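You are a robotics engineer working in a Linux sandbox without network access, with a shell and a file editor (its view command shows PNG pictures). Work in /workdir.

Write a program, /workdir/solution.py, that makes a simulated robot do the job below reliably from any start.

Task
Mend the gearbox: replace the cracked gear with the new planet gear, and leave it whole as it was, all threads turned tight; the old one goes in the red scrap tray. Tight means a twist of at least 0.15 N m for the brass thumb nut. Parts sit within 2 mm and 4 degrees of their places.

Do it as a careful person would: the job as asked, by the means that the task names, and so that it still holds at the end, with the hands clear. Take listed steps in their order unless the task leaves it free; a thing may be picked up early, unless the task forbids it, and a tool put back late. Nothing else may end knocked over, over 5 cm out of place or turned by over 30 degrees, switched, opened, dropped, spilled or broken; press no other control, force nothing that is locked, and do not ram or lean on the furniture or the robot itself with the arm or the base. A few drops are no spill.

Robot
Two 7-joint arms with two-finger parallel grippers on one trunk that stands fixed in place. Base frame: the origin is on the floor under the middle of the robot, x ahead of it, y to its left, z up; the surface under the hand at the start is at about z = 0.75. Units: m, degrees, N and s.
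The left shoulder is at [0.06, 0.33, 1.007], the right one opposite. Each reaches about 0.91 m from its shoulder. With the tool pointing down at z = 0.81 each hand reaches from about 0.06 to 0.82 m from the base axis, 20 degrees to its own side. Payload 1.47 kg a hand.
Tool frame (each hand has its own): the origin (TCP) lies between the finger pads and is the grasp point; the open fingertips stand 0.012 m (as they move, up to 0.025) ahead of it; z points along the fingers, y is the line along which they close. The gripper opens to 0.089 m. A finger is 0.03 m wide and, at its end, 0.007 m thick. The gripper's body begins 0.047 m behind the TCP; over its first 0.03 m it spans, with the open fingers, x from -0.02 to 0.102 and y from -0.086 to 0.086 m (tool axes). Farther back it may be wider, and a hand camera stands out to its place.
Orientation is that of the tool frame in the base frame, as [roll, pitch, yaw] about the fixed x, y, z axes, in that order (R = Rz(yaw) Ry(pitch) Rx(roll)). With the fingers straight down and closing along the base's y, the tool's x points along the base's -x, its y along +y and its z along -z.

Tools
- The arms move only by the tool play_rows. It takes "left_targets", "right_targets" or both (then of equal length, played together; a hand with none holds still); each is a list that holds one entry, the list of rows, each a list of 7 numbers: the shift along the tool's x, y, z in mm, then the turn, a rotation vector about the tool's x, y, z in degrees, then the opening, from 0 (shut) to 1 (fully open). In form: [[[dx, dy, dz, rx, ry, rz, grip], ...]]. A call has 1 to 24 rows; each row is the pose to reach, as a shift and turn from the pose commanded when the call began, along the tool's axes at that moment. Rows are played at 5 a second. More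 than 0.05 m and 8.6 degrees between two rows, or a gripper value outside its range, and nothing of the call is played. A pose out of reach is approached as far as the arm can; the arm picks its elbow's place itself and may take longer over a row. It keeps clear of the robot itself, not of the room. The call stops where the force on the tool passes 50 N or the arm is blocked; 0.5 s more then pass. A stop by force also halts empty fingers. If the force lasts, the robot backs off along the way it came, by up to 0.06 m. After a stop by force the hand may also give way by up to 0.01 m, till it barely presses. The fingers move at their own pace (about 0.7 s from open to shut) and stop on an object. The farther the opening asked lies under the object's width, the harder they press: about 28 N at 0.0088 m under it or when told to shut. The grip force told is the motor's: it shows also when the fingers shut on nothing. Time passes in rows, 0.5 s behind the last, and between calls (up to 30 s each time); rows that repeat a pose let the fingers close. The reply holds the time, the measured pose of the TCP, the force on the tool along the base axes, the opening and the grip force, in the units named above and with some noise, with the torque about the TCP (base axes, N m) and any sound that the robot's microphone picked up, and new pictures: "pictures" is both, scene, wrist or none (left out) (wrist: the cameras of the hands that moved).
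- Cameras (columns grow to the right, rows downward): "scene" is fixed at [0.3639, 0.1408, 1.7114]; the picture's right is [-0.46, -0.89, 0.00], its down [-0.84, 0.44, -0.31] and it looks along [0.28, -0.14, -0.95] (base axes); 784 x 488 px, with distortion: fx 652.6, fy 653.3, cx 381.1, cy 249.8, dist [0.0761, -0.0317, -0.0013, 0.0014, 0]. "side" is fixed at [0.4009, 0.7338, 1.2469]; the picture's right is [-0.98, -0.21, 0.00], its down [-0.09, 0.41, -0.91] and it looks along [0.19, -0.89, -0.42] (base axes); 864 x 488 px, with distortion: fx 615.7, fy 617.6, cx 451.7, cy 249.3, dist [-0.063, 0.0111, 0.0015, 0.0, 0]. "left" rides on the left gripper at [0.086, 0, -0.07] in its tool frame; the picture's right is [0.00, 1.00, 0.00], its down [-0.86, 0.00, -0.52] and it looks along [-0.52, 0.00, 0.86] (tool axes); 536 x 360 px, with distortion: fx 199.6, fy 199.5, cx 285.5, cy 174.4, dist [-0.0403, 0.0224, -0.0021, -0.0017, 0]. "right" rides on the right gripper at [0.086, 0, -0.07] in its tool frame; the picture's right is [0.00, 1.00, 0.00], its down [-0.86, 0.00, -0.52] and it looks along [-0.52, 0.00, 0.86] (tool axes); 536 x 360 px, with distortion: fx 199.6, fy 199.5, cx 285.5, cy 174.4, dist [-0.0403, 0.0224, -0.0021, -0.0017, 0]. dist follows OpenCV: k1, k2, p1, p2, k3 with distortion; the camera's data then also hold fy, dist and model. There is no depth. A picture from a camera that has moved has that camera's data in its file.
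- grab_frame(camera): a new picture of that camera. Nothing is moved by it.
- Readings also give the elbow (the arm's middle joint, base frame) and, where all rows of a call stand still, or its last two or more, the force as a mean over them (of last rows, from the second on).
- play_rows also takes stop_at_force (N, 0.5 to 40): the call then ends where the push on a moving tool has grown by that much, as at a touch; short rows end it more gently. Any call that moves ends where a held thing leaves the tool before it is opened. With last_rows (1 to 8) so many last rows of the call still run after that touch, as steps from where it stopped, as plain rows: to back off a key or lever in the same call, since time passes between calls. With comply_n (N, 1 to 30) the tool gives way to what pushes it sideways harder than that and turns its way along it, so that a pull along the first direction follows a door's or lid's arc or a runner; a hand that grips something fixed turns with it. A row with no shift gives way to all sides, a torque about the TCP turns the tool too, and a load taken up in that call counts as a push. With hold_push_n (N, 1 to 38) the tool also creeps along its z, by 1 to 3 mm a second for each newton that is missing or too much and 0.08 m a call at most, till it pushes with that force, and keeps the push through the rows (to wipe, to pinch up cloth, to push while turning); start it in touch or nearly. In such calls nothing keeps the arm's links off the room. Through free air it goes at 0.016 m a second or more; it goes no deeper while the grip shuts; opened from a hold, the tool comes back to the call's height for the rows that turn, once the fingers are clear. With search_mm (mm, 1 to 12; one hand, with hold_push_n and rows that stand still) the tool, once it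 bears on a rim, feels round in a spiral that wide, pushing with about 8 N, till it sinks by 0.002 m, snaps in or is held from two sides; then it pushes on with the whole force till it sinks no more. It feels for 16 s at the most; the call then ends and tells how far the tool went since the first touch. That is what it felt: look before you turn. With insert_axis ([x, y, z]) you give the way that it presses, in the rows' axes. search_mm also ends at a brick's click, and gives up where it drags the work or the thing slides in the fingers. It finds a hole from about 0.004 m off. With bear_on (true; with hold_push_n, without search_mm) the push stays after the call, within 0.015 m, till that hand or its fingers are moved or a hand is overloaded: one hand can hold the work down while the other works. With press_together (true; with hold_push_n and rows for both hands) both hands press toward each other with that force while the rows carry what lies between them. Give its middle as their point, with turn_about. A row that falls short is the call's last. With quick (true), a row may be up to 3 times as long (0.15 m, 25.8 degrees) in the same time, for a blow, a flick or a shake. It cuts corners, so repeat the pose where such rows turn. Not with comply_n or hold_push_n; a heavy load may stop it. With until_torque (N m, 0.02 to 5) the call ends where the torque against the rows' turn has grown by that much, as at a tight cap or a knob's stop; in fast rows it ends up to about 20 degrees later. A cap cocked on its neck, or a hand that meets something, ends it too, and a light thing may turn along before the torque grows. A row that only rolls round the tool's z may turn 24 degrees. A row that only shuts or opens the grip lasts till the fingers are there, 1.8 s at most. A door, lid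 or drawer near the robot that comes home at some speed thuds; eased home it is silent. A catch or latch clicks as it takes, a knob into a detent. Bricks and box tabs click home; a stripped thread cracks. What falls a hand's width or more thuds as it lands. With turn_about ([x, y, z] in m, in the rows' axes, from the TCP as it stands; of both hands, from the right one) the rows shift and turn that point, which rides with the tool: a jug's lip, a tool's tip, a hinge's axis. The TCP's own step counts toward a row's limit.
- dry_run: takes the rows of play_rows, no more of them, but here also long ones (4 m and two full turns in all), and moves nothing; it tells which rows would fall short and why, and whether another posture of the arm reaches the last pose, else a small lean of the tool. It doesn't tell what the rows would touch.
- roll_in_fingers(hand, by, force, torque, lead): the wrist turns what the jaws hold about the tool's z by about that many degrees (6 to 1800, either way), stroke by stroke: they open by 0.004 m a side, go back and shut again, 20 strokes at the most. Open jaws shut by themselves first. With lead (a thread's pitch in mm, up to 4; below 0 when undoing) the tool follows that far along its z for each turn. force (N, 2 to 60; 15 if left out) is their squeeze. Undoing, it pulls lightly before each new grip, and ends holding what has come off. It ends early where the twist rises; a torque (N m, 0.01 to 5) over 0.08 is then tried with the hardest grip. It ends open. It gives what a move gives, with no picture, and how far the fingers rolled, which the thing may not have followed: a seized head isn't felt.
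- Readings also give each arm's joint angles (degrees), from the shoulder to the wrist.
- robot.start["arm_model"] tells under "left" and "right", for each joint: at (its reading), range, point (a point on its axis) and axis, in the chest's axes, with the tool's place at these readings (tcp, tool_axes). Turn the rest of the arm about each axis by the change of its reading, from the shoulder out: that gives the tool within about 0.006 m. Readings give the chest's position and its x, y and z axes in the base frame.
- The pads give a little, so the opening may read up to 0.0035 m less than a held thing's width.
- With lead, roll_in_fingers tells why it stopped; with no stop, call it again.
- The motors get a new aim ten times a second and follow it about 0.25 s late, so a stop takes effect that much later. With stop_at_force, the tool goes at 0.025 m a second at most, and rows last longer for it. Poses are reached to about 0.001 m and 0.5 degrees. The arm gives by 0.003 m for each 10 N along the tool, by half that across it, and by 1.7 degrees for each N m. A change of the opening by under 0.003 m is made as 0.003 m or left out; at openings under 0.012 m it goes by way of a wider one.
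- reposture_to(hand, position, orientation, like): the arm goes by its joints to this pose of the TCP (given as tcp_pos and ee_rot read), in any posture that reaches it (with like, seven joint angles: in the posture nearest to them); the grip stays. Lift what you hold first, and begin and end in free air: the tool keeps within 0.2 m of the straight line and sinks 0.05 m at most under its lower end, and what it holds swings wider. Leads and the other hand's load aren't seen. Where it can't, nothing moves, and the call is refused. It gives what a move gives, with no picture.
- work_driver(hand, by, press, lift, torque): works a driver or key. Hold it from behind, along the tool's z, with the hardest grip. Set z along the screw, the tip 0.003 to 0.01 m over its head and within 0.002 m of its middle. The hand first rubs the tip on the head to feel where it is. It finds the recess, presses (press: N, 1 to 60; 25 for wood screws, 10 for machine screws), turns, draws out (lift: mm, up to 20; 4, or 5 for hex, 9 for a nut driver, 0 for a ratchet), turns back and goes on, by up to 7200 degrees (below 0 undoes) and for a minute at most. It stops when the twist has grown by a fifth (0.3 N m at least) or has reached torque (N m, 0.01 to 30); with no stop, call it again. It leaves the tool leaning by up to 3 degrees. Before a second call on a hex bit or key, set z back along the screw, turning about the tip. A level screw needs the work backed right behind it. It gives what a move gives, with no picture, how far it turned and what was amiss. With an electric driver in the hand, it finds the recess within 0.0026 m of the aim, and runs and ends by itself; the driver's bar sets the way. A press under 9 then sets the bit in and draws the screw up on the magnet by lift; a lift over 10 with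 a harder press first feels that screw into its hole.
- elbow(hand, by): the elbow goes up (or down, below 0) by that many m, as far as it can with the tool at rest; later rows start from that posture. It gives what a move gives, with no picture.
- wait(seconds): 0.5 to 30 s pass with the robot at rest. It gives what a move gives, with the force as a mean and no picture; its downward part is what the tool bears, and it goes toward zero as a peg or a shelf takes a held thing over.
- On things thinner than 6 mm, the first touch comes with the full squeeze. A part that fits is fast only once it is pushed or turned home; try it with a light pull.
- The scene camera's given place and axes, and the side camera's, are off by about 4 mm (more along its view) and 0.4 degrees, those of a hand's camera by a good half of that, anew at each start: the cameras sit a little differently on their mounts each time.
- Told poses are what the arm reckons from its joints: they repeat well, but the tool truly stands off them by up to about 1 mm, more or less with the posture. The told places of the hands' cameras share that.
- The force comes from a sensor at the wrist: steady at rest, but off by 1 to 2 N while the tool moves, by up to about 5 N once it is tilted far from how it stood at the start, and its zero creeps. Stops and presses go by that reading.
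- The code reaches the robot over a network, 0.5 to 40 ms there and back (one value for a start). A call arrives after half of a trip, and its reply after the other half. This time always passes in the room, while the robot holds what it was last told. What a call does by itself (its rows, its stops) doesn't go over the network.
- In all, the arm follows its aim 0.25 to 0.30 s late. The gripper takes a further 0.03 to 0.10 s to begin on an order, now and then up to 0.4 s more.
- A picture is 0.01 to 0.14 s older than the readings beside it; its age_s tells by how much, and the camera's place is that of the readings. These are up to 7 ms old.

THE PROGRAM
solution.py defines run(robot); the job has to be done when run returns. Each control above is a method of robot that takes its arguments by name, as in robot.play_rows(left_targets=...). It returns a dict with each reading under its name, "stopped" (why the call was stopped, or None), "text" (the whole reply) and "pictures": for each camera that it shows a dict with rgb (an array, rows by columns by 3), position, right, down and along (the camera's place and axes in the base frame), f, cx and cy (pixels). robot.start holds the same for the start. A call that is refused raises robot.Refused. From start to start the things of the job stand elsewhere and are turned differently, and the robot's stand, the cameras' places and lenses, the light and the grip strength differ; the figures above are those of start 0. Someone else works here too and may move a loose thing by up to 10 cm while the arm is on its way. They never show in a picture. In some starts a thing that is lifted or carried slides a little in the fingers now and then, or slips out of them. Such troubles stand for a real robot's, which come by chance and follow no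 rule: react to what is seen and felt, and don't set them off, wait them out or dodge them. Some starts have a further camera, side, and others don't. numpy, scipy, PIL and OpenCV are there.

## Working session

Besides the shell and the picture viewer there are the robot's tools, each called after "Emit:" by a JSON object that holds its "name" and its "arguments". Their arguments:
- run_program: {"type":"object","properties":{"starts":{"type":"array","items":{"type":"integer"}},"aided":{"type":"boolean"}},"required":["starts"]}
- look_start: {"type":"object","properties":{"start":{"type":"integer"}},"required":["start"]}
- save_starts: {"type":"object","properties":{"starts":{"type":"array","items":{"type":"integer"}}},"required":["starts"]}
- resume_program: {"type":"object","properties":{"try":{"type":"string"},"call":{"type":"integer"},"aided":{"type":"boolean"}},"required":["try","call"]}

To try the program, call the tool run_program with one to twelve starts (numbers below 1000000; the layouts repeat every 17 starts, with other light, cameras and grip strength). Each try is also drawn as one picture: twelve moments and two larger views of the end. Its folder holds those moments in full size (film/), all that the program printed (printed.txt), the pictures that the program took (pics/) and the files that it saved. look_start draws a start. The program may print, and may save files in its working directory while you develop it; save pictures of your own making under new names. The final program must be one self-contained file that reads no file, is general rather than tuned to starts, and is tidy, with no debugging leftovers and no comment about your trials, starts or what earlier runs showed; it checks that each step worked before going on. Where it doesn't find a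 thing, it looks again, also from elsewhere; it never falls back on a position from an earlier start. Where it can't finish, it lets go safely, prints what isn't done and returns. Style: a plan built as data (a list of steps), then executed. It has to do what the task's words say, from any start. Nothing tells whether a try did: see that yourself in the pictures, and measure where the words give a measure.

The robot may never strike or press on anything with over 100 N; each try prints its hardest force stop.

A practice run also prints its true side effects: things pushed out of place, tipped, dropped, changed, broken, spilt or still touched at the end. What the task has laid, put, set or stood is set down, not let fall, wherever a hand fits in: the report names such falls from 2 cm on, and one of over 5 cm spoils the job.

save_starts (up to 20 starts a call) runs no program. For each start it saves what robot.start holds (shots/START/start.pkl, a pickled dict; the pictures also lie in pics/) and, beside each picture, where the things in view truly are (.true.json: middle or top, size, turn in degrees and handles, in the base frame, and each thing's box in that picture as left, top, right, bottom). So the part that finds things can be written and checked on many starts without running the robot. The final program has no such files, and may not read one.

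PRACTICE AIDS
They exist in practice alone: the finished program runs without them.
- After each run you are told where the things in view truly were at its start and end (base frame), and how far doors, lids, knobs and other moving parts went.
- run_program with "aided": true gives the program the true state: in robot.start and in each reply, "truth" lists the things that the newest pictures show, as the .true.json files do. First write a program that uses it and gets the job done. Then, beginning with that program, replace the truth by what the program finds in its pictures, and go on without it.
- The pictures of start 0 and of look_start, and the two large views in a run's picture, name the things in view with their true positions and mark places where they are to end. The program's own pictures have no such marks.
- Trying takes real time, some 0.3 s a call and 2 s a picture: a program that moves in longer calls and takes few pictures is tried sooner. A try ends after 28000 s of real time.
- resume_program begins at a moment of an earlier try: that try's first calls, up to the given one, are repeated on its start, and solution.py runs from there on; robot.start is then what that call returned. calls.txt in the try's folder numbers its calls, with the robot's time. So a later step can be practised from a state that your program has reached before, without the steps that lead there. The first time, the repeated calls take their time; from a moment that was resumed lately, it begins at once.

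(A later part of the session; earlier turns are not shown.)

```bash
cd /workdir && cat src/60_steps.py src/70_plan.py
```

```text
# ---------------------------------------------------------------- the steps of the job

def tuck_elbows(shop):
    for arm in shop.arms:
        arm.tuck_elbow()


def find_gearbox(shop):
    """Pick out the blue cover, and choose the arm that is to work on the gearbox."""
    def pictures():
        shop.use(None)
        yield shop.fixed_view()
        for arm in shop.arms:
            yield arm.look()
        for arm in shop.arms:
            point = np.array([0.55, 0.1 * arm.side, BENCH_Z + 0.3])
            shop.use(arm).travel(point, arm.yaw_at(point, 30))
            yield arm.look()

    for view in pictures():
        for place in shop.cover.hints(view, np.array([0.55, 0, BENCH_Z + COVER_TOP - COVER_HEIGHT]), 0.35):
            shop.centre = at(place, BENCH_Z)
            for arm in shop.arms:
                far_side = at(place + 0.025 * unit(heading(place - arm.shoulder)), shop.ceiling)
                if arm.reaches(far_side, arm.yaw_at(place, 30)):
                    shop.main = arm
                    return
    raise Halt("no gearbox is to be seen within reach")


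def measure_gearbox(shop):
    """See the nuts from three sides and touch one: that gives the studs' places and the camera's true mount."""
    arm, sightings, ears = shop.use(shop.main), [], 0
    arm.opening, arm.mount, top = 0.6, np.zeros(6), None
    for swing in (30, 150, 270):
        yaw = arm.yaw_at(shop.centre, swing)
        arm.travel(arm.within_reach(at(shop.centre + 0.02 * unit(yaw), shop.ceiling), yaw), yaw)
        view = arm.look()
        for place in shop.cover.hints(view, shop.centre + UP * (COVER_TOP - COVER_HEIGHT), 0.03, 0.001)[:1]:
            top = at(place, shop.centre[2] + NUT_TOP)
            brass = Nut.colour(view.around(top, np.linspace(0.024, 0.036, 5))[0]).mean(1)
            shop.turn += wrap(ripple(brass, 3)[0] - shop.turn, 120)
            holes = [find_hole(view, stud, NUT_HOLE, 0.007, Nut.colour, rim=3.0) for stud in studs_of(top, shop.turn)]
            sightings += [(view, k, view.project(hole)) for k, hole in enumerate(holes) if hole is not None]
            ears += painted(view.around(at(top, shop.centre[2] + RING_TOP), [0.069, 0.071])[0], GREEN).mean(1)
            shop.centre = at(top, shop.centre[2])
    if len(sightings) < 7:
        raise Again("the nuts did not show clearly")
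    _, top, shop.turn, _ = calibrate(sightings, top, shop.turn, 0.005)

    nut = min(studs_of(top, shop.turn), key=lambda stud: apart(stud, arm.shoulder))
    yaw = arm.yaw_at(nut, 30)
    arm.opening = 0.0
    arm.travel(at(nut, shop.ceiling), yaw)
    arm.lower(nut + UP * 0.008, yaw)
    if not arm.touch(nut - UP * 0.008, yaw):
        raise Again("the nut was not where it seemed")
    top = at(top, arm.lowest)
    arm.rise(shop.ceiling)

    arm.mount, top, shop.turn, miss = calibrate(sightings, top, shop.turn, 0.0003)
    if miss > 2.5:
        raise Again("the pictures of the nuts do not agree")
    shop.centre, shop.ears = top - UP * NUT_TOP, ripple(ears, 2)[0]
    for number, nut in enumerate(shop.nuts):
        nut.place, nut.fitted = shop.stud(number, COVER_TOP), True
    shop.cover.place, shop.cover.turn, shop.cover.fitted = shop.centre + UP * PIN_TOP, shop.turn, True


def take_stock(shop):
    """Map the bench, find the tray and the new gear, and keep a place free for the cover."""
    views, more = [], shop.overviews(shop.main)
    while len(views) < 3 or shop.tray.place is None or shop.new_gear.place is None:
        views.append(next(more, None))
        if views[-1] is None:
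            raise Halt("the scrap tray or the new gear is not to be seen")
        shop.map_bench(views)
        for part in (shop.tray, shop.new_gear):
            seen = [(apart(hint, view.place), hint) for view in views for hint in shop.hints(part, view)[:1]]
            part.place = min(seen, key=lambda s: s[0], default=(0, None))[1]
    for place, radius in [(part.place, part.radius) for part in (shop.tray, shop.new_gear)] + [(shop.centre, 0.075)]:
        shop.clutter = shop.clutter[np.linalg.norm((shop.clutter - place)[:, :2], axis=1) > radius + 0.025]
    shop.kept[shop.cover] = shop.free_spot(shop.cover, [shop.main], shop.centre + [-0.03, 0, 0])


def stroke_ends(arm, stud):
    """The least and the greatest yaw that the wrist allows over a stud."""
    return sorted(arm.yaw_at(stud, swing) for swing in (24, 336))


def on_thread(arm):
    """Pull lightly at the nut in the hand: one that is on its thread does not come along."""
    before = arm.tip[2]
    arm.play([[0, 0, -3, 0, 0, 0]])
    fast = arm.tip[2] - before < 0.0015
    if fast:
        arm.play([[0, 0, 3, 0, 0, 0]])
    return fast


def grip_nut(arm, nut, yaw):
    """Take a nut that is on its stud, with the wrist rolled to `yaw`; one in the hand is let go first."""
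    if arm.held:
        arm.held = None
        arm.grip(nut.opening)
        arm.spin(yaw - arm.yaw)
    arm.move(nut.place + UP * nut.clearance, yaw, 0)
    arm.seize(nut)


def turn_nut(shop, nut, yaw, **stops):
    """Turn the nut in the hand till the hand stands at `yaw`, following the thread."""
    arm = shop.main
    before = arm.yaw
    stopped = arm.spin(yaw - before, rise=THREAD_PITCH * (yaw - before) / 360, **stops)
    height = nut.place[2] + THREAD_PITCH * (arm.yaw - before) / 360
    nut.place = at(nut.place, np.clip(height, shop.centre[2] + COVER_TOP, shop.centre[2] + STUD_TOP))
    return stopped


def take_off_nut(shop, number):
    arm, nut = shop.use(shop.main), shop.nuts[number]
    if not nut.fitted:
        return shop.locate(nut)
    first, last = stroke_ends(arm, nut.place)
    arm.opening = nut.opening
    arm.travel(at(nut.place, shop.ceiling), first)
    arm.lower(nut.place + UP * nut.clearance, first)
    for _ in range(12):
        grip_nut(arm, nut, first)
        turn_nut(shop, nut, last)
        if not on_thread(arm):
            nut.fitted = False
            arm.rise(shop.ceiling)
            return shop.put_aside(arm)
    raise Halt(f"{nut.name} does not come off")


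def lift_out(shop, part, tip, yaw):
    """Take a part that sits on the pins, and draw it straight up."""
    arm = shop.use(shop.main)
    arm.opening = min(part.opening, 0.28)
    arm.travel(at(tip, shop.ceiling), yaw)
    arm.lower(tip, yaw)
    arm.seize(part)
    part.fitted = False
    if arm.move(at(tip, shop.ceiling), yaw, 0, step=0.004, stop_at_force=12):
        raise Halt(f"{part.name} sticks")


def handy_yaw(arm, point, yaws):
    """Of several yaws, the one that needs the least roll from the wrist's rest."""
    return min((yaw for yaw in yaws if 12 <= arm.swing(point, yaw) <= 348), key=lambda yaw: arm.swing(point, yaw))


def take_off_cover(shop):
    arm, cover = shop.main, shop.cover
    if not cover.fitted:
        return shop.locate(cover)
    yaw = handy_yaw(arm, shop.centre, shop.turn + np.array([0, 120, 240]))
    lift_out(shop, cover, cover.place + cover.GRIP_CIRCLE * unit(yaw) + UP * 0.0015, yaw)
    shop.put_aside(arm)


def look_into_gearbox(shop):
    """A picture from straight above the open gearbox, and how orange the gear on each pin is."""
    arm = shop.use(shop.main)
    yaw = arm.yaw_at(shop.centre, 30)
    arm.opening = 0.6
    arm.travel(arm.within_reach(at(shop.centre + 0.06 * unit(yaw), shop.ceiling), yaw), yaw)
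    view = arm.look()
    seats = [shop.stud(k, PLATE_TOP + TEETH_HEIGHT) for k in range(3)]
    return view, [painted(view.around(seat, [0.012, 0.014])[0], ORANGE).mean() for seat in seats]


def find_cracked_gear(shop):
    """The cracked gear is the one planet that has not the colour of the new one."""
    view, orange = look_into_gearbox(shop)
    shop.gap = int(np.argmin(orange))
    if not orange[shop.gap] < 0.25 < sorted(orange)[1]:
        raise Again("it is not clear which gear is the cracked one")
    gear = shop.old_gear
    gear.place, gear.fitted = shop.stud(shop.gap, PLATE_TOP), True
    gear.turn = gear.teeth(view, gear.place)[0]


def scrap_cracked_gear(shop):
    gear, tray = shop.old_gear, shop.tray
    if gear.fitted:
        arm, outward = shop.main, shop.turn + 120 * shop.gap
        yaw = handy_yaw(arm, gear.place, [outward, outward + 180])
        lift_out(shop, gear, gear.place - gear.SET_BACK * unit(outward) + UP * (TEETH_HEIGHT + 0.002), yaw)
        if shop.best_grip(arm, tray, 0) is None:
            shop.put_aside(arm, shop.arms)
    if not shop.main.held:
        shop.locate(tray)
        shop.locate(gear)
        grips = (shop.best_grip(arm, gear, lean) for lean in LEANS for arm in shop.arms if shop.best_grip(arm, tray, lean))
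        grip = next(filter(None, grips), None)
        if grip is None:
            shop.fetch(gear)
            shop.put_aside(shop.main, shop.arms)
            raise Again("no hand reached both the cracked gear and the tray")
        shop.take(gear, grip)
        arm = grip.arm
    found = tray.measure(shop.hover(shop.best_grip(arm, tray, round(arm.lean / 5) * 5)), tray.place, 0.02)
    if found is None:
        raise Again("the tray is not where it was")
    tray.place, tray.turn = found
    shop.set_down(arm, tray.place + UP * TRAY_FLOOR)
    if gear.measure(arm.look(), gear.place, 0.012) is None:
        raise Again("the cracked gear is not to be seen in the tray")


def present(shop, place, yaw):
    """Bring the part in the main hand over a place, just above the studs, and see how it lies in the fingers."""
    arm, part = shop.main, shop.main.held
    arm.travel(at(arm.tip_for(place, yaw), shop.ceiling), yaw)
    arm.lower(arm.tip_for(at(place, shop.centre[2] + STUD_TOP + 0.007), yaw), yaw)
    found = part.measure_held(arm.look(), *arm.grasp(), arm.yaw)
    if found is None:
        raise Again(f"{part.name} does not lie right in the fingers")
    arm.note_grasp(*found)


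def feel_for_hole(arm, radius):
    arm.play([np.zeros(6)] * 4, hold_push_n=4, search_mm=radius)


def fit_new_gear(shop):
    arm, gear = shop.main, shop.new_gear
    outward, seat = shop.turn + 120 * shop.gap, shop.stud(shop.gap, PLATE_TOP)
    view, _ = look_into_gearbox(shop)
    meshes = [gear.teeth(view, shop.stud(k, PLATE_TOP))[0] - shop.turn - 120 * k for k in range(3) if k != shop.gap]
    gear.mesh = meshes[0] + wrap(meshes[1] - meshes[0], gear.PITCH) / 2
    shop.fetch(gear)
    yaw = handy_yaw(arm, seat, [outward, outward + 180])
    present(shop, seat, yaw)
    yaw += wrap(outward + gear.mesh - yaw - arm.lag, gear.PITCH)
    aim = arm.tip_for(seat, yaw)
    arm.move(at(aim, arm.tip[2]), yaw, 0)
    arm.lower(aim + UP * (PIN_TOP - PLATE_TOP + 0.004), yaw)
    for nudge in (0, 3, -6, 9, -12):
        arm.touch(aim - UP * 0.003, yaw)
        if arm.tip[2] - aim[2] > TEETH_HEIGHT + 0.003:
            feel_for_hole(arm, 2)
            aim = at(arm.tip, aim[2])
            arm.touch(aim - UP * 0.003, yaw)
        if arm.tip[2] - aim[2] < 0.002:
            break
        arm.play([[0, 0, -2, 0, 0, 0]])
        yaw += nudge
    else:
        raise Again("the new gear does not go down on its pin")
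    arm.release()
    gear.fitted = True
    arm.rise(shop.ceiling)


def fit_cover(shop):
    arm, cover = shop.main, shop.cover
    seat = shop.centre + UP * PIN_TOP
    shop.fetch(cover)
    yaw = handy_yaw(arm, seat, shop.turn + np.array([0, 120, 240]))
    present(shop, seat, yaw)
    yaw += wrap(shop.turn - yaw - arm.lag, 120)
    aim = arm.tip_for(seat, yaw)
    arm.move(at(aim, arm.tip[2] - 0.003), yaw, 0)
    arm.touch(aim - UP * 0.003, yaw)
    if arm.tip[2] - aim[2] > 0.002:
        feel_for_hole(arm, 3)
        arm.touch(at(arm.tip, aim[2] - 0.003), yaw)
    if arm.tip[2] - aim[2] > 0.002:
        raise Again("the cover does not go down on the studs")
    arm.release()
    cover.fitted = True
    arm.rise(shop.ceiling)


def twist_home(arm):
    """Tighten in small steps. Returns the greatest twist felt, which stays small if the nut is not yet down."""
    most = 0.0
    for count in range(16):
        arm.spin(-4, step=2)
        twist = arm.read("torque")[2]
        if twist > TWIST or (most > 0.17 and twist < most - 0.02) or (count > 9 and most < 0.05):
            return max(most, twist)
        most = max(most, twist)
    return most


def screw_on_nut(shop, number):
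    arm, nut = shop.main, shop.nuts[number]
    stud = shop.stud(number, STUD_TOP)
    last, first = stroke_ends(arm, stud)
    shop.fetch(nut)
    present(shop, stud, first)
    aim = arm.tip_for(stud, first)
    arm.move(aim + UP * 0.004, first, 0)
    if not arm.touch(aim - UP * 0.005, first, force=2):
        raise Again(f"{nut.name} missed its stud")
    arm.play([[0, 0, 1, 0, 0, 0]])
    nut.place = stud
    for stroke in range(12):
        stopped = turn_nut(shop, nut, last, until_torque=0.1)
        if stroke == 0 and not on_thread(arm):
            raise Again(f"{nut.name} did not catch its thread")
        nut.fitted = True
        if stopped:
            if arm.yaw - last < 70:
                grip_nut(arm, nut, first)
            if twist_home(arm) > 0.165:
                arm.release()
                return arm.rise(shop.ceiling)
        grip_nut(arm, nut, first)
    raise Halt(f"{nut.name} does not get tight")


def stand_back(shop):
    shop.use(None)

# ---------------------------------------------------------------- the plan

def make_plan():
    """The job as a list of steps: what it does, the function that does it, and that function's arguments."""
    return [
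        ("tuck the elbows in", tuck_elbows),
        ("find the gearbox", find_gearbox),
        ("measure the gearbox", measure_gearbox),
        ("find the tray, the new gear and room to work", take_stock),
        *[(f"take off nut {k + 1}", take_off_nut, k) for k in range(3)],
        ("take off the cover", take_off_cover),
        ("find the cracked gear", find_cracked_gear),
        ("put the cracked gear in the tray", scrap_cracked_gear),
        ("fit the new gear", fit_new_gear),
        ("put the cover back", fit_cover),
        *[(f"screw on nut {k + 1} and tighten it", screw_on_nut, k) for k in range(3)],
        ("stand back", stand_back),
    ]


def clear_hands(shop):
    """Bring both hands up out of the work, empty: what they hold is put down on the bench."""
    for arm in shop.arms:
        if arm.held and arm.held.fitted:
            arm.release()
        if shop.centre is not None and arm.tip[2] < shop.ceiling - 0.003:
            arm.rise(shop.ceiling, stop_at_force=15)
        if arm.held:
            shop.put_aside(arm, [arm, shop.main])


def attempt(shop, step, arguments):
    """Do one step, with fresh attempts after a mishap."""
    for _ in range(4):
        try:
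            clear_hands(shop)
            return step(shop, *arguments)
        except Again as mishap:
            reason = mishap
            print(f"trying again: {mishap}")
    raise Halt(reason)


def run(robot):
    shop, plan = Workshop(robot), make_plan()
    for done, (_, step, *arguments) in enumerate(plan):
        try:
            attempt(shop, step, arguments)
        except (Halt, robot.Refused) as reason:
            print(f"stopped: {reason}; not done: {', '.join(name for name, *_ in plan[done:])}")
            return
    print("the gearbox is mended")
```

```bash
cd /workdir && cat src/90_dev.py build.py summ.py ed.py dev.py tools.py
```

```text
# ======== development harness (not part of the final program)
import pickle as _pk, base64 as _b64, traceback as _tb, time as _time, io as _io
_LOG = open('log.txt', 'w', buffering=1)
def _r(v):
    if isinstance(v, np.ndarray): return np.array2string(v * (1000 if v.shape == (3,) else 1), precision=1, suppress_small=True, max_line_width=300, threshold=12)
    if isinstance(v, (float, np.floating)): return f'{v:.4g}'
    if isinstance(v, (list, tuple)): return '(' + ','.join(_r(x) for x in v[:6]) + ')'
    if isinstance(v, (Part, Arm)): return v.name.replace('the ', '')
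    if isinstance(v, View): return f"pic{v.picture.get('_n')}"
    if isinstance(v, Workshop) or callable(v): return ''
    return str(v)[:80]
class _Proxy:
    def __init__(s, robot): s._robot, s.n, s.start, s.Refused, s.truth, s.t, s.elb = robot, 0, robot.start, robot.Refused, {}, 0, 0
    def __getattr__(s, name):
        def call(**k):
            o = getattr(s._robot, name)(**k); s.n += 1; s.t = o.get('time', s.t)
            h = k.get('hand') or ('left' if 'left_targets' in k else 'right')
            line = f"    #{s.n} t{s.t:.0f} {name[:4]} "
            if h + '_tcp_pos' in o:
                rows = k.get(h + '_targets', [[[]]])[0]
                line += f"{h[0]} n{len(rows)} {np.round(rows[-1], 1).tolist()} -> {np.round(np.array(o[h + '_tcp_pos']) * 1000, 1).tolist()} {o[h + '_ee_rot']} F{o[h + '_force']} T{o[h + '_torque'][2]} w{o[h + '_gripper_width'] * 1000:.1f} j7 {o[h + '_joint angles'][6]} ey {o[h + '_elbow'][1]}"
                s.elb = min(s.elb, o['right_elbow'][1])
            line += ' ' + ' '.join(f'{a}={b}' for a, b in k.items() if a not in ('left_targets', 'right_targets', 'position', 'orientation', 'like', 'hand'))
            extra = ' | '.join(l for l in o['text'].split('\n') if l and not l.startswith(('left_', 'right_', 'chest', 'time', 'left j', 'right j', 'truth', 'picture', 'Picture')))
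            _LOG.write(line + (' || ' + extra[:330] if extra else '') + '\n')
            for c, P in (o.get('pictures') or {}).items():
                P['_n'] = s.n
                _pk.dump({'pic': {**P, 'rgb': cv2.imencode('.png', P['rgb'])[1]}, 'last': {a: b for a, b in o.items() if a not in ('pictures', 'arm_model')}}, open(f'p{s.n}.pkl', 'wb'))
                if o.get('truth'): _LOG.write('      truth ' + '; '.join(f"{t['name'][:7]} {[round(1000 * x) for x in t['centre']]} {t['yaw']:.0f}/{t['tilt']:.0f}" for t in o['truth'] if 'centre' in t and t['name'].split()[-1] in ('gear', 'nut', 'cover', 'tray')) + '\n')
            return o
        return call
def _trace(owner, name):
    f = owner[name] if isinstance(owner, dict) else owner.__dict__[name]
    def g(*a, **k):
        t = _time.process_time()
        try: out = f(*a, **k)
        except Exception as e:
            _LOG.write(f"  {name}({','.join(_r(x) for x in a)}) !! {e!r}\n"); raise
        _LOG.write(f"  {name}({','.join(_r(x) for x in a)}) = {_r(out)} [{_time.process_time() - t:.1f}s]\n")
        return out
    owner.__setitem__(name, g) if isinstance(owner, dict) else setattr(owner, name, g)
for _o, _names in [(globals(), TRACE_FUNCS), (Workshop, TRACE_SHOP)] + [(c, 'measure measure_held hints teeth') for c in (Part, Nut, Gear, Cover, Tray)]:
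    for _n in _names.split():
        if _n in (_o if isinstance(_o, dict) else _o.__dict__): _trace(_o, _n)
def _dump(shop):
    ids = {id(x): ('part', i) for i, x in enumerate(shop.parts)}; ids.update({id(x): ('arm', i) for i, x in enumerate(shop.arms)})
    def enc(v):
        if id(v) in ids: return {'@': ids[id(v)]}
        if isinstance(v, dict): return {'D': [(enc(a), enc(b)) for a, b in v.items()]}
        if isinstance(v, list): return [enc(x) for x in v]
        return v
    keep = lambda o: {k: enc(v) for k, v in vars(o).items() if k not in ('robot', 'readings', 'grid') and not isinstance(v, View)}
    return [keep(o) for o in (shop, *shop.arms, *shop.parts)]
def _restore(shop, state):
    objs = [shop, *shop.arms, *shop.parts]; T = {'part': list(shop.parts), 'arm': list(shop.arms)}
    def dec(v):
        if isinstance(v, dict): return T[v['@'][0]][v['@'][1]] if '@' in v else {dec(a): dec(b) for a, b in v['D']}
        return [dec(x) for x in v] if isinstance(v, list) else v
    for o, d in zip(objs, state): vars(o).update({k: dec(v) for k, v in d.items()})
    t = np.arange(-160, 161) * 0.002
    shop.grid = shop.centre + np.stack([*np.meshgrid(t, t), np.zeros((321, 321))], -1)
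_attempt, _run, _make_plan, _step = attempt, run, make_plan, [0]
def make_plan(): return _make_plan()[FIRST:LAST]
def attempt(shop, step, arguments):
    import zlib
    i = FIRST + _step[0]; _step[0] += 1
    if STATE and i == FIRST: _restore(shop, _pk.loads(zlib.decompress(_b64.b64decode(STATE))))
    _LOG.write(f'STEP {i} {step.__name__}{arguments} after call {shop.robot.n} t{shop.robot.t:.0f}\n')
    open(f'state{i}.txt', 'w').write(_b64.b64encode(zlib.compress(_pk.dumps(_dump(shop)))).decode())
    return _attempt(shop, globals().get('dev_' + step.__name__, step), arguments)
_print = print
def print(*a): _LOG.write('PRINT ' + ' '.join(map(str, a)) + '\n'); _print(' '.join(map(str, a))[:110])
def run(robot):
    p = _Proxy(robot); p.n = CALL0
    try: _run(p)
    except Exception: _LOG.write(_tb.format_exc()); _print(_tb.format_exc()[-300:])
    _print(f't={p.t:.0f} calls={p.n} right elbow min {p.elb}')
#!/usr/bin/env python3
"""build.py final | build.py dev [last=N] [from=runs/X:step] [extra=file]"""
import sys,glob,re
src=''.join(open(f).read() for f in sorted(glob.glob('/workdir/src/[0-8]*.py')))
if sys.argv[1]=='dev':
    o=dict(a.split('=') for a in sys.argv[2:]); first,state,call=0,None,0
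    if 'from' in o:
        d,first=o['from'].split(':'); first=int(first); state=open(f'{d}/state{first}.txt').read()
        call=int(re.search(rf'STEP {first} .* after call (\d+)',open(d+'/log.txt').read()).group(1)); print('resume',d,'call',call)
    src+=f"\nFIRST,LAST,CALL0,STATE={first},{o.get('last')},{call},{state!r}\n"
    src+="TRACE_FUNCS='calibrate on_thread look_into_gearbox present twist_home'\nTRACE_SHOP='free_spot look_closely locate take set_down'\n"
    if 'extra' in o: src+=open(o['extra']).read()
    src+=open('/workdir/src/90_dev.py').read()
compile(src,'solution.py','exec'); open('/workdir/solution.py','w').write(src); print(len(src.splitlines()),'lines')
#!/usr/bin/env python3
import sys,glob,re
for d in sorted(glob.glob(f'runs/{sys.argv[1]}_start*'),key=lambda d:int(d.split('start')[1])):
    L=open(d+'/log.txt').read().split('\n'); step=''; ev=[]
    for l in L:
        if l.startswith('STEP'): step=l.split()[1]
        elif l.startswith('PRINT'): ev.append(f'[{step}] '+l[6:].split('; not done')[0])
        elif 'leant' in l or 'blocked' in l or 'out of reach' in l: ev.append(f'[{step}] {l.split()[0]} '+l.split('||')[1][:70])
        elif l.startswith('Traceback'): ev.append(f'[{step}] CRASH '+L[-2])
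    tw=re.findall(r'twist_home.* = (\S+)','\n'.join(L)); srch=len(re.findall('search_mm=','\n'.join(L)))
    print(d[5:],'twist',[round(float(t),2) for t in tw],'searches',srch,'|',' '.join(ev))
def rep(path, *pairs):
    path='/workdir/src/'+path; s=open(path).read()
    for a,b in zip(pairs[::2],pairs[1::2]):
        assert s.count(a)==1,(path,s.count(a),a[:70]); s=s.replace(a,b)
    open(path,'w').write(s)
def between(path, start, end, new):
    path='/workdir/src/'+path; s=open(path).read()
    assert s.count(start)==1,(path,s.count(start),start); i=s.index(start); j=s.index(end,i+len(start)) if end else len(s)
    open(path,'w').write(s[:i]+new+s[j:])
import glob,pickle,json,sys
exec(''.join(open(f).read() for f in sorted(glob.glob('/workdir/src/[0-8]*.py'))))
from tools import *
def load(p): return pickle.load(open(p,'rb'))
def bgr(a): return np.ascontiguousarray(np.clip(a,0,255).astype(np.uint8)[...,::-1])
def truth(d,name): return [t for t in d['last']['truth'] if t['name']==name]
S8=[1,2,4,6,8,9,10,13,14,15,16,17]
import cv2, numpy as np
def crop(path, box, s, out):
    im=cv2.imread(path); l,t,r,b=box
    cv2.imwrite(out, cv2.resize(im[t:b,l:r],None,fx=s,fy=s,interpolation=cv2.INTER_CUBIC))
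def sheet(paths,out,s=1.5,cols=2,box=None,labels=True):
    ims=[]
    for p in paths:
        im=cv2.imread(p) if isinstance(p,str) else p
        if box: l,t,r,b=box; im=im[t:b,l:r]
        im=cv2.resize(im,None,fx=s,fy=s,interpolation=cv2.INTER_CUBIC)
        if labels and isinstance(p,str): cv2.putText(im,p.split('/')[-1][:-4],(4,16),0,0.5,(0,255,255),1)
        ims.append(im)
    H=max(i.shape[0] for i in ims); W=max(i.shape[1] for i in ims)
    ims=[cv2.copyMakeBorder(i,0,H-i.shape[0],0,W-i.shape[1],0) for i in ims]
    while len(ims)%cols: ims.append(ims[0]*0)
    cv2.imwrite(out,np.vstack([np.hstack(ims[i:i+cols]) for i in range(0,len(ims),cols)]))
```

```bash
cd /workdir && ./summ.py 012; ls runs/012_start1 | head -30; grep -n "STEP\|PRINT\|!!" runs/012_start1/log.txt | cut -c1-200
```

```text
012_start0 twist [0.23, 0.2, 0.23] searches 0 | [15] the gearbox is mended
012_start1 twist [0.19, 0.2, 0.19] searches 2 | [12] trying again: the fingers did not get hold of the first nut [15] the gearbox is mended
012_start7 twist [0.23, 0.27, 0.21] searches 2 | [10] #257  right hand out of reach, approached as far as the arm can: row 4 (row [10] #258  right hand out of reach, approached as far as the arm can: row 1 (row [10] #259  right hand out of reach, approached as far as the arm can: row 1 (row [10] #260  right hand out of reach, approached as far as the arm can: row 1 (row [10] #261  right hand out of reach, approached as far as the arm can: row 1 (row [10] #262  right hand out of reach, approached as far as the arm can: row 1 (row [10] #263  right hand out of reach, approached as far as the arm can: row 1 (row [10] #264  right hand out of reach, approached as far as the arm can: row 1 (row [10] #265  right hand out of reach, approached as far as the arm can: row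 1 (row [10] #266  right hand out of reach, approached as far as the arm can: row 1 (row [10] #267  right hand out of reach, approached as far as the arm can: row 1 (row [10] #268  right hand out of reach, approached as far as the arm can: row 1 (row [10] #269  right hand out of reach, approached as far as the arm can: row 2 (row [10] #270  right hand out of reach, approached as far as the arm can: row 1 (row [10] #271  right hand out of reach, approached as far as the arm can: row 1 (row [10] #272  right hand out of reach, approached as far as the arm can: row 2 (row [10] #273  right hand out of reach, approached as far as the arm can: row 1 (row [10] #274  right hand out of reach, approached as far as the arm can: row 1 (row [10] #275  right hand out of reach, approached as far as the arm can: row 1 (row [10] #276  right hand out of reach, approached as far as the arm can: row 2 (row [10] #277  right hand out of reach, approached as far as the arm can: row 2 (row [10] #278  right hand out of reach, approached as far as the arm can: row 2 (row [10] #279  right hand out of reach, approached as far as the arm can: row 3 (row [10] #280  right hand out of reach, approached as far as the arm can: row 3 (row [10] trying again: the right hand did not get where it was sent [10] trying again: the new gear does not go down on its pin [15] the gearbox is mended
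012_start12 twist [] searches 0 | [6] trying again: the third nut slipped out of the fingers [6] stopped: the third nut is nowhere to be seen
calls.txt
film
film.png
log.txt
p11.pkl
p14.pkl
p212.pkl
p229.pkl
p23.pkl
p234.pkl
p244.pkl
p25.pkl
p250.pkl
p255.pkl
p257.pkl
p267.pkl
p27.pkl
p278.pkl
p287.pkl
p295.pkl
p304.pkl
p306.pkl
p316.pkl
p366.pkl
p376.pkl
p425.pkl
p436.pkl
p5.pkl
p7.pkl
pics
1:STEP 0 tuck_elbows[] after call 0 t0
4:STEP 1 find_gearbox[] after call 2 t4
10:STEP 2 measure_gearbox[] after call 5 t7
34:STEP 3 take_stock[] after call 20 t32
58:STEP 4 take_off_nut[0] after call 27 t42
124:STEP 5 take_off_nut[1] after call 83 t131
190:STEP 6 take_off_nut[2] after call 139 t221
263:STEP 7 take_off_cover[] after call 201 t320
275:STEP 8 find_cracked_gear[] after call 210 t338
281:STEP 9 scrap_cracked_gear[] after call 212 t341
338:STEP 10 fit_new_gear[] after call 250 t424
379:STEP 11 fit_cover[] after call 274 t463
408:STEP 12 screw_on_nut[0] after call 293 t494
421:  take(,first nut,(0.005322,left,[476.3  40.3 751.3],0,0)) !! Again('the fingers did not get hold of the first nut')
422:PRINT trying again: the fingers did not get hold of the first nut
501:STEP 13 screw_on_nut[1] after call 364 t613
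571:STEP 14 screw_on_nut[2] after call 422 t710
644:STEP 15 stand_back[] after call 483 t812
648:PRINT the gearbox is mended
```

```bash
cd /workdir && awk '/STEP 12/,/STEP 13/' runs/012_start0/log.txt | cut -c1-330
```

```text
STEP 12 screw_on_nut[0] after call 283 t483
    #284 t486 play l n5 [116.9, 39.8, -0.1, -0.0, 0.1, -0.3, 0.4] -> [496.0, 69.8, 890.6] [-180.0, 0.0, -179.8] F[0.3, 0.3, -0.5] T-0.01 w36.1 j7 -156.5 ey 0.2399 
    #285 t486 play l n2 [0.0, 0.0, 0.0, 0.0, 0.0, 0.0, 0.4] -> [496.0, 69.9, 890.6] [-180.0, 0.0, -179.8] F[-0.1, 0.1, -0.6] T-0.01 w36.1 j7 -156.5 ey 0.2399 pictures=wrist
      truth sun gea [586, 30, 811] -90/0; planet  [616, 30, 811] 10/0; planet  [571, 56, 811] 130/0; planet  [571, 4, 811] -110/0; ring ge [586, 30, 811] -90/0; gearbox [586, 30, 826] -90/0; brass t [476, 71, 759] -9/0; brass t [496, 130, 759] -5/0; brass t [487, -30, 759] -12/0; cracked [691, -157, 766] 0/0; red scr [693, -154,
  measure(first nut,pic285,[475.3  70.4 751.8],0.018) = ([475.5  70.8 751.8],0) [0.0s]
  look_closely(,first nut,[475.3  70.4 752. ]) = (pic285,True) [0.1s]
  locate(,first nut) = None [0.1s]
    #286 t487 play l n1 [20.0, 0.5, 0.2, -0.0, -0.0, 0.1, 0.4] -> [475.5, 70.6, 889.7] [-180.0, 0.1, -179.8] F[0.3, 0.2, -0.5] T-0.01 w36.1 j7 -153.6 ey 0.254 
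    #287 t492 play l n11 [0.0, 0.0, 108.0, 0.0, 0.0, 0.0, 0.4] -> [475.0, 70.9, 781.9] [-180.0, 0.0, -179.8] F[0.4, -0.2, -0.4] T-0.01 w36.1 j7 -161.7 ey 0.2011 stop_at_force=6
    #288 t494 play l n12 [-0.1, -0.0, 11.0, -0.0, -0.0, 0.0, 0.4] -> [475.6, 70.7, 776.3] [-180.0, 0.0, -179.8] F[0.4, 0.3, 0.0] T-0.02 w36.1 j7 -162.1 ey 0.1991 stop_at_force=2.5 || stopped in row 9 (left hand): the force on the tool changed by as much as was asked; the commanded pose now lies on the row's line, as far along as
    #289 t495 play l n1 [0.1, 0.1, -3.5, -0.0, -0.0, 0.2, 0.4] -> [475.4, 70.7, 779.8] [-180.0, 0.0, -179.8] F[0.2, 0.3, -0.5] T-0.01 w36.1 j7 -161.8 ey 0.2012 
    #290 t496 play l n1 [0.0, 0.0, 0.0, 0.0, 0.0, 0.0, 0.0] -> [475.4, 70.7, 779.8] [-180.0, 0.0, -179.8] F[0.2, 0.3, -0.5] T-0.02 w22.8 j7 -161.8 ey 0.2012 
    #291 t498 play l n4 [0.1, -0.1, -110.0, -0.0, 0.0, -0.1, 0.0] -> [474.8, 69.9, 889.1] [-180.0, 0.0, -179.8] F[0.0, 0.0, -0.9] T-0.02 w22.8 j7 -153.1 ey 0.2552 
  take(,first nut,(0.1013,left,[475.5  70.8 751.8],0,0)) = None [0.0s]
    #292 t501 play l n11 [0.0, 0.0, -0.0, 0.0, 0.0, -262.4, 0.0] -> [474.5, 70.4, 888.9] [-180.0, -0.2, 82.3] F[-0.2, -0.1, -0.9] T-0.01 w22.8 j7 91.9 ey 0.1763 
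    #293 t503 play l n7 [-22.1, 144.1, -0.2, 0.0, -0.0, -45.0, 0.0] -> [614.5, 29.1, 888.6] [179.9, -0.1, 127.4] F[0.0, 0.5, -0.5] T-0.02 w22.8 j7 132.5 ey 0.121 
    #294 t506 play l n2 [0.0, 0.2, 19.9, 0.0, -0.0, -0.0, 0.0] -> [614.6, 30.0, 869.9] [179.9, -0.1, 127.4] F[0.1, -0.3, -0.9] T-0.02 w22.8 j7 131.4 ey 0.1149 stop_at_force=6
    #295 t506 play l n2 [0.0, 0.0, 0.0, 0.0, 0.0, 0.0, 0.0] -> [614.7, 29.9, 869.9] [179.9, -0.1, 127.4] F[0.1, -0.2, -0.9] T-0.01 w22.8 j7 131.4 ey 0.1149 pictures=wrist
      truth sun gea [586, 30, 811] -90/0; planet  [616, 30, 811] 10/0; planet  [571, 56, 811] 130/0; planet  [571, 4, 811] -110/0; ring ge [586, 30, 811] -90/0; gearbox [586, 30, 826] -90/0; brass t [615, 30, 850] -62/0; brass t [496, 130, 759] -5/0; brass t [487, -30, 759] -12/0; cracked [691, -157, 766] 0/0; red scr [693, -154
  measure(first nut,pic295,[614.8  29.9 842. ],0.007) = ([614.4  29.  842. ],0) [0.0s]
  measure_held(first nut,pic295,[614.8  29.9 842. ],307.2,307.4) = ([614.4  29.  842. ],0) [0.0s]
  present(,[615.4  30.  834.8],307.6) = None [0.1s]
    #296 t507 play l n1 [0.4, 1.0, 3.1, 0.0, -0.0, -0.1, 0.0] -> [615.3, 30.5, 866.5] [179.9, -0.1, 127.4] F[0.0, 0.2, -0.8] T-0.01 w22.8 j7 131.2 ey 0.115 
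    #297 t509 play l n9 [0.0, 0.1, 9.0, 0.0, -0.0, -0.0, 0.0] -> [615.7, 30.3, 862.4] [179.9, -0.1, 127.4] F[0.0, -0.2, -0.1] T-0.02 w22.3 j7 131.2 ey 0.1139 stop_at_force=2 || stopped in row 6 (left hand): the force on the tool changed by as much as was asked; the commanded pose now lies on the row's line, as far along as the t
    #298 t510 play l n1 [0.0, 0.0, 1.0, 0.0, 0.0, 0.0, 0.0] -> [615.6, 30.3, 862.4] [179.9, 0.0, 127.4] F[2.5, -1.4, 0.6] T-0.01 w22.3 j7 131.1 ey 0.1139 
    #299 t514 play l n13 [0.0, 0.0, 0.7, 0.0, 0.0, 311.8, 0.0] -> [615.4, 30.3, 861.7] [-179.8, 0.1, 175.8] F[0.4, -1.0, 2.1] T-0.03 w22.3 j7 -159.2 ey 0.2127 until_torque=0.1
    #300 t515 play l n1 [0.0, 0.0, -3.0, 0.0, 0.0, 0.0, 0.0] -> [615.4, 30.3, 861.7] [-179.8, 0.0, 175.9] F[1.9, -2.8, -2.2] T-0.04 w22.3 j7 -159.1 ey 0.2127 
    #301 t516 play l n1 [0.0, 0.0, 3.0, 0.0, 0.0, 0.0, 0.0] -> [615.4, 30.3, 861.7] [-179.8, 0.0, 175.9] F[-0.8, -1.9, 2.4] T-0.04 w22.3 j7 -159.0 ey 0.213 
  on_thread(left) = True [0.0s]
    #302 t517 play l n1 [0.0, 0.0, 0.0, 0.0, 0.0, 0.0, 0.4] -> [615.4, 31.2, 860.8] [-179.8, 0.0, 175.9] F[0.3, 0.3, -0.6] T-0.01 w35.7 j7 -159.1 ey 0.213 
    #303 t520 play l n13 [0.0, 0.0, -0.0, 0.0, 0.0, -311.7, 0.4] -> [615.5, 31.1, 860.6] [-180.0, 0.2, 127.7] F[0.2, 0.2, -0.5] T-0.01 w35.7 j7 131.6 ey 0.116 
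    #304 t521 play l n1 [-0.3, -0.5, -1.9, 0.1, -0.0, -0.2, 0.4] -> [614.9, 30.0, 862.7] [-180.0, 0.2, 127.4] F[0.0, 0.3, -0.7] T-0.02 w35.7 j7 131.5 ey 0.117 
    #305 t522 play l n1 [0.0, 0.0, 0.0, 0.0, 0.0, 0.0, 0.0] -> [615.4, 30.4, 862.6] [179.9, 0.2, 128.0] F[2.0, 0.9, -0.7] T-0.01 w22.8 j7 132.0 ey 0.1169 
    #306 t526 play l n14 [0.0, 0.0, 0.7, 0.0, 0.0, 312.4, 0.0] -> [615.4, 30.3, 861.8] [180.0, 0.1, 175.3] F[0.7, 0.8, -0.5] T0.01 w22.8 j7 -159.5 ey 0.2121 until_torque=0.1
    #307 t527 play l n1 [0.0, 0.0, 0.0, 0.0, 0.0, 0.0, 0.4] -> [615.4, 30.3, 861.8] [180.0, 0.0, 175.3] F[0.3, 0.6, -0.4] T-0.02 w35.7 j7 -159.5 ey 0.2121 
    #308 t531 play l n14 [0.0, 0.0, -0.0, 0.0, 0.0, -312.3, 0.4] -> [614.4, 29.8, 861.8] [-179.9, 0.2, 127.9] F[0.3, -0.2, -0.2] T-0.01 w35.7 j7 131.9 ey 0.116 
    #309 t531 play l n1 [-0.2, 0.1, -0.0, -0.0, 0.1, -0.0, 0.4] -> [615.0, 30.5, 862.0] [-179.9, 0.2, 127.7] F[0.3, 0.0, -0.4] T-0.03 w35.7 j7 131.6 ey 0.116 
    #310 t532 play l n1 [0.0, 0.0, 0.0, 0.0, 0.0, 0.0, 0.0] -> [615.3, 30.8, 862.0] [-179.7, -0.3, 127.8] F[0.9, 1.0, -0.3] T0.0 w22.8 j7 131.8 ey 0.1171 
    #311 t537 play l n14 [0.0, 0.0, 0.7, 0.0, 0.0, 312.2, 0.0] -> [615.0, 30.3, 861.1] [-179.9, -0.1, 175.3] F[-0.9, -1.7, -0.1] T-0.02 w22.8 j7 -159.2 ey 0.2152 until_torque=0.1
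    #312 t538 play l n1 [0.0, 0.0, 0.0, 0.0, 0.0, 0.0, 0.4] -> [615.0, 30.4, 861.1] [-179.9, -0.1, 175.3] F[0.3, 0.1, -0.7] T-0.01 w36.1 j7 -159.1 ey 0.2152 
    #313 t542 play l n14 [0.0, 0.0, -0.0, 0.0, 0.0, -312.3, 0.4] -> [615.8, 29.7, 861.4] [-179.9, -0.1, 127.8] F[-0.5, -0.5, -0.3] T0.0 w36.1 j7 131.5 ey 0.114 
    #314 t543 play l n1 [-0.1, -0.1, 0.0, -0.1, -0.0, 0.2, 0.4] -> [615.7, 29.9, 861.1] [-179.8, -0.3, 127.7] F[0.0, 0.2, -0.4] T-0.01 w36.1 j7 131.5 ey 0.114 
    #315 t544 play l n1 [0.0, 0.0, 0.0, 0.0, 0.0, 0.0, 0.0] -> [615.8, 30.2, 861.0] [179.9, 0.2, 127.7] F[1.6, 0.4, -0.8] T-0.03 w22.8 j7 131.2 ey 0.114 
    #316 t548 play l n14 [0.0, 0.0, 0.7, 0.0, 0.0, 312.1, 0.0] -> [615.7, 30.2, 860.3] [180.0, 0.1, 175.3] F[0.8, 0.2, -0.6] T-0.04 w22.8 j7 -159.6 ey 0.2119 until_torque=0.1
    #317 t549 play l n1 [0.0, 0.0, 0.0, 0.0, 0.0, 0.0, 0.4] -> [615.7, 30.2, 860.3] [180.0, 0.1, 175.3] F[0.8, 0.5, -0.5] T-0.02 w36.1 j7 -159.6 ey 0.2119 
    #318 t553 play l n14 [0.0, 0.0, -0.0, 0.0, 0.0, -312.3, 0.4] -> [615.2, 30.2, 860.1] [-179.9, 0.1, 128.0] F[0.1, 0.4, -0.5] T-0.02 w36.1 j7 131.8 ey 0.1151 
    #319 t554 play l n1 [-0.0, -0.1, -0.1, -0.0, 0.0, 0.2, 0.4] -> [615.3, 30.6, 860.1] [-179.9, 0.1, 128.0] F[0.2, 0.2, -0.7] T-0.02 w36.1 j7 131.7 ey 0.116 
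    #320 t555 play l n1 [0.0, 0.0, 0.0, 0.0, 0.0, 0.0, 0.0] -> [615.2, 30.9, 860.9] [-180.0, 0.1, 127.5] F[0.5, 0.8, -0.3] T-0.02 w22.8 j7 131.3 ey 0.116 
    #321 t559 play l n13 [0.0, 0.0, 0.7, 0.0, 0.0, 311.9, 0.0] -> [615.1, 30.3, 860.2] [-180.0, 0.0, 175.8] F[0.2, 0.9, -0.5] T-0.04 w22.8 j7 -158.5 ey 0.215 until_torque=0.1
    #322 t560 play l n1 [0.0, 0.0, 0.0, 0.0, 0.0, 0.0, 0.4] -> [615.1, 30.2, 860.3] [-180.0, 0.0, 175.7] F[0.2, 0.2, -0.4] T-0.01 w36.1 j7 -158.5 ey 0.215 
    #323 t563 play l n13 [0.0, 0.0, -0.0, 0.0, 0.0, -311.9, 0.4] -> [615.5, 29.9, 860.7] [179.9, 0.1, 127.7] F[0.7, 0.2, -0.4] T-0.02 w36.1 j7 131.2 ey 0.1129 
    #324 t564 play l n1 [-0.2, -0.1, 0.3, 0.0, 0.0, 0.1, 0.4] -> [615.2, 30.2, 859.4] [180.0, 0.0, 127.5] F[0.3, 0.1, -0.4] T-0.01 w36.1 j7 131.0 ey 0.1129 
    #325 t565 play l n1 [0.0, 0.0, 0.0, 0.0, 0.0, 0.0, 0.0] -> [615.4, 30.5, 859.3] [179.9, 0.0, 127.5] F[1.1, 0.8, -0.4] T-0.01 w22.8 j7 131.0 ey 0.1129 
    #326 t569 play l n13 [0.0, 0.0, 0.7, 0.0, 0.0, 311.9, 0.0] -> [615.7, 30.0, 858.4] [179.8, 0.0, 175.7] F[1.3, 0.1, -0.6] T0.01 w22.8 j7 -158.6 ey 0.2141 until_torque=0.1
    #327 t570 play l n1 [0.0, 0.0, 0.0, 0.0, 0.0, 0.0, 0.4] -> [615.6, 30.0, 859.5] [179.9, 0.0, 175.7] F[0.4, 0.2, -0.5] T-0.01 w36.1 j7 -158.6 ey 0.214 
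    #328 t573 play l n13 [0.0, 0.0, -0.0, 0.0, 0.0, -311.9, 0.4] -> [615.4, 29.8, 859.4] [-179.9, 0.1, 128.0] F[0.4, 0.2, -0.6] T-0.02 w36.1 j7 131.3 ey 0.1128 
    #329 t574 play l n1 [0.0, -0.1, -0.1, 0.0, -0.0, 0.1, 0.4] -> [615.5, 30.0, 859.5] [-179.8, 0.1, 127.9] F[0.3, 0.3, -0.6] T-0.02 w36.1 j7 131.2 ey 0.1128 
    #330 t575 play l n1 [0.0, 0.0, 0.0, 0.0, 0.0, 0.0, 0.0] -> [615.8, 30.2, 859.4] [-179.9, 0.1, 127.4] F[1.0, 1.0, -0.8] T-0.01 w22.8 j7 130.7 ey 0.1128 
    #331 t578 play l n13 [0.0, 0.0, 0.7, 0.0, 0.0, 311.8, 0.0] -> [615.6, 29.5, 858.9] [-179.9, 0.2, -104.7] F[0.5, -0.7, -0.4] T-0.19 w22.3 j7 -84.8 ey 0.1881 until_torque=0.1 || stopped in row 12 (left hand): the torque grew by the amount asked; the commanded pose is now the measured one
    #332 t579 play l n2 [0.0, 0.0, -0.0, 0.0, 0.0, 4.0, 0.0] -> [615.6, 29.6, 858.9] [-179.9, 0.2, -107.7] F[0.9, 0.3, -0.7] T0.16 w22.8 j7 -87.5 ey 0.1891 
    #333 t580 play l n2 [0.0, 0.0, -0.0, 0.0, 0.0, 4.0, 0.0] -> [615.5, 29.5, 858.9] [-179.9, 0.2, -111.8] F[0.1, 0.0, -0.3] T0.23 w22.8 j7 -91.3 ey 0.191 
  twist_home(left) = 0.23 [0.0s]
    #334 t581 play l n1 [0.0, 0.0, 0.0, 0.0, 0.0, 0.0, 0.4] -> [615.5, 29.5, 858.9] [-179.9, 0.2, -111.8] F[0.0, 0.2, -0.4] T-0.01 w35.7 j7 -91.3 ey 0.191 
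    #335 t582 play l n2 [-0.1, -0.0, -30.9, -0.1, 0.0, -0.5, 0.4] -> [615.9, 29.7, 889.5] [180.0, 0.2, -111.4] F[0.6, 0.3, -0.9] T-0.02 w35.7 j7 -91.0 ey 0.1929 
STEP 13 screw_on_nut[1] after call 335 t582
```

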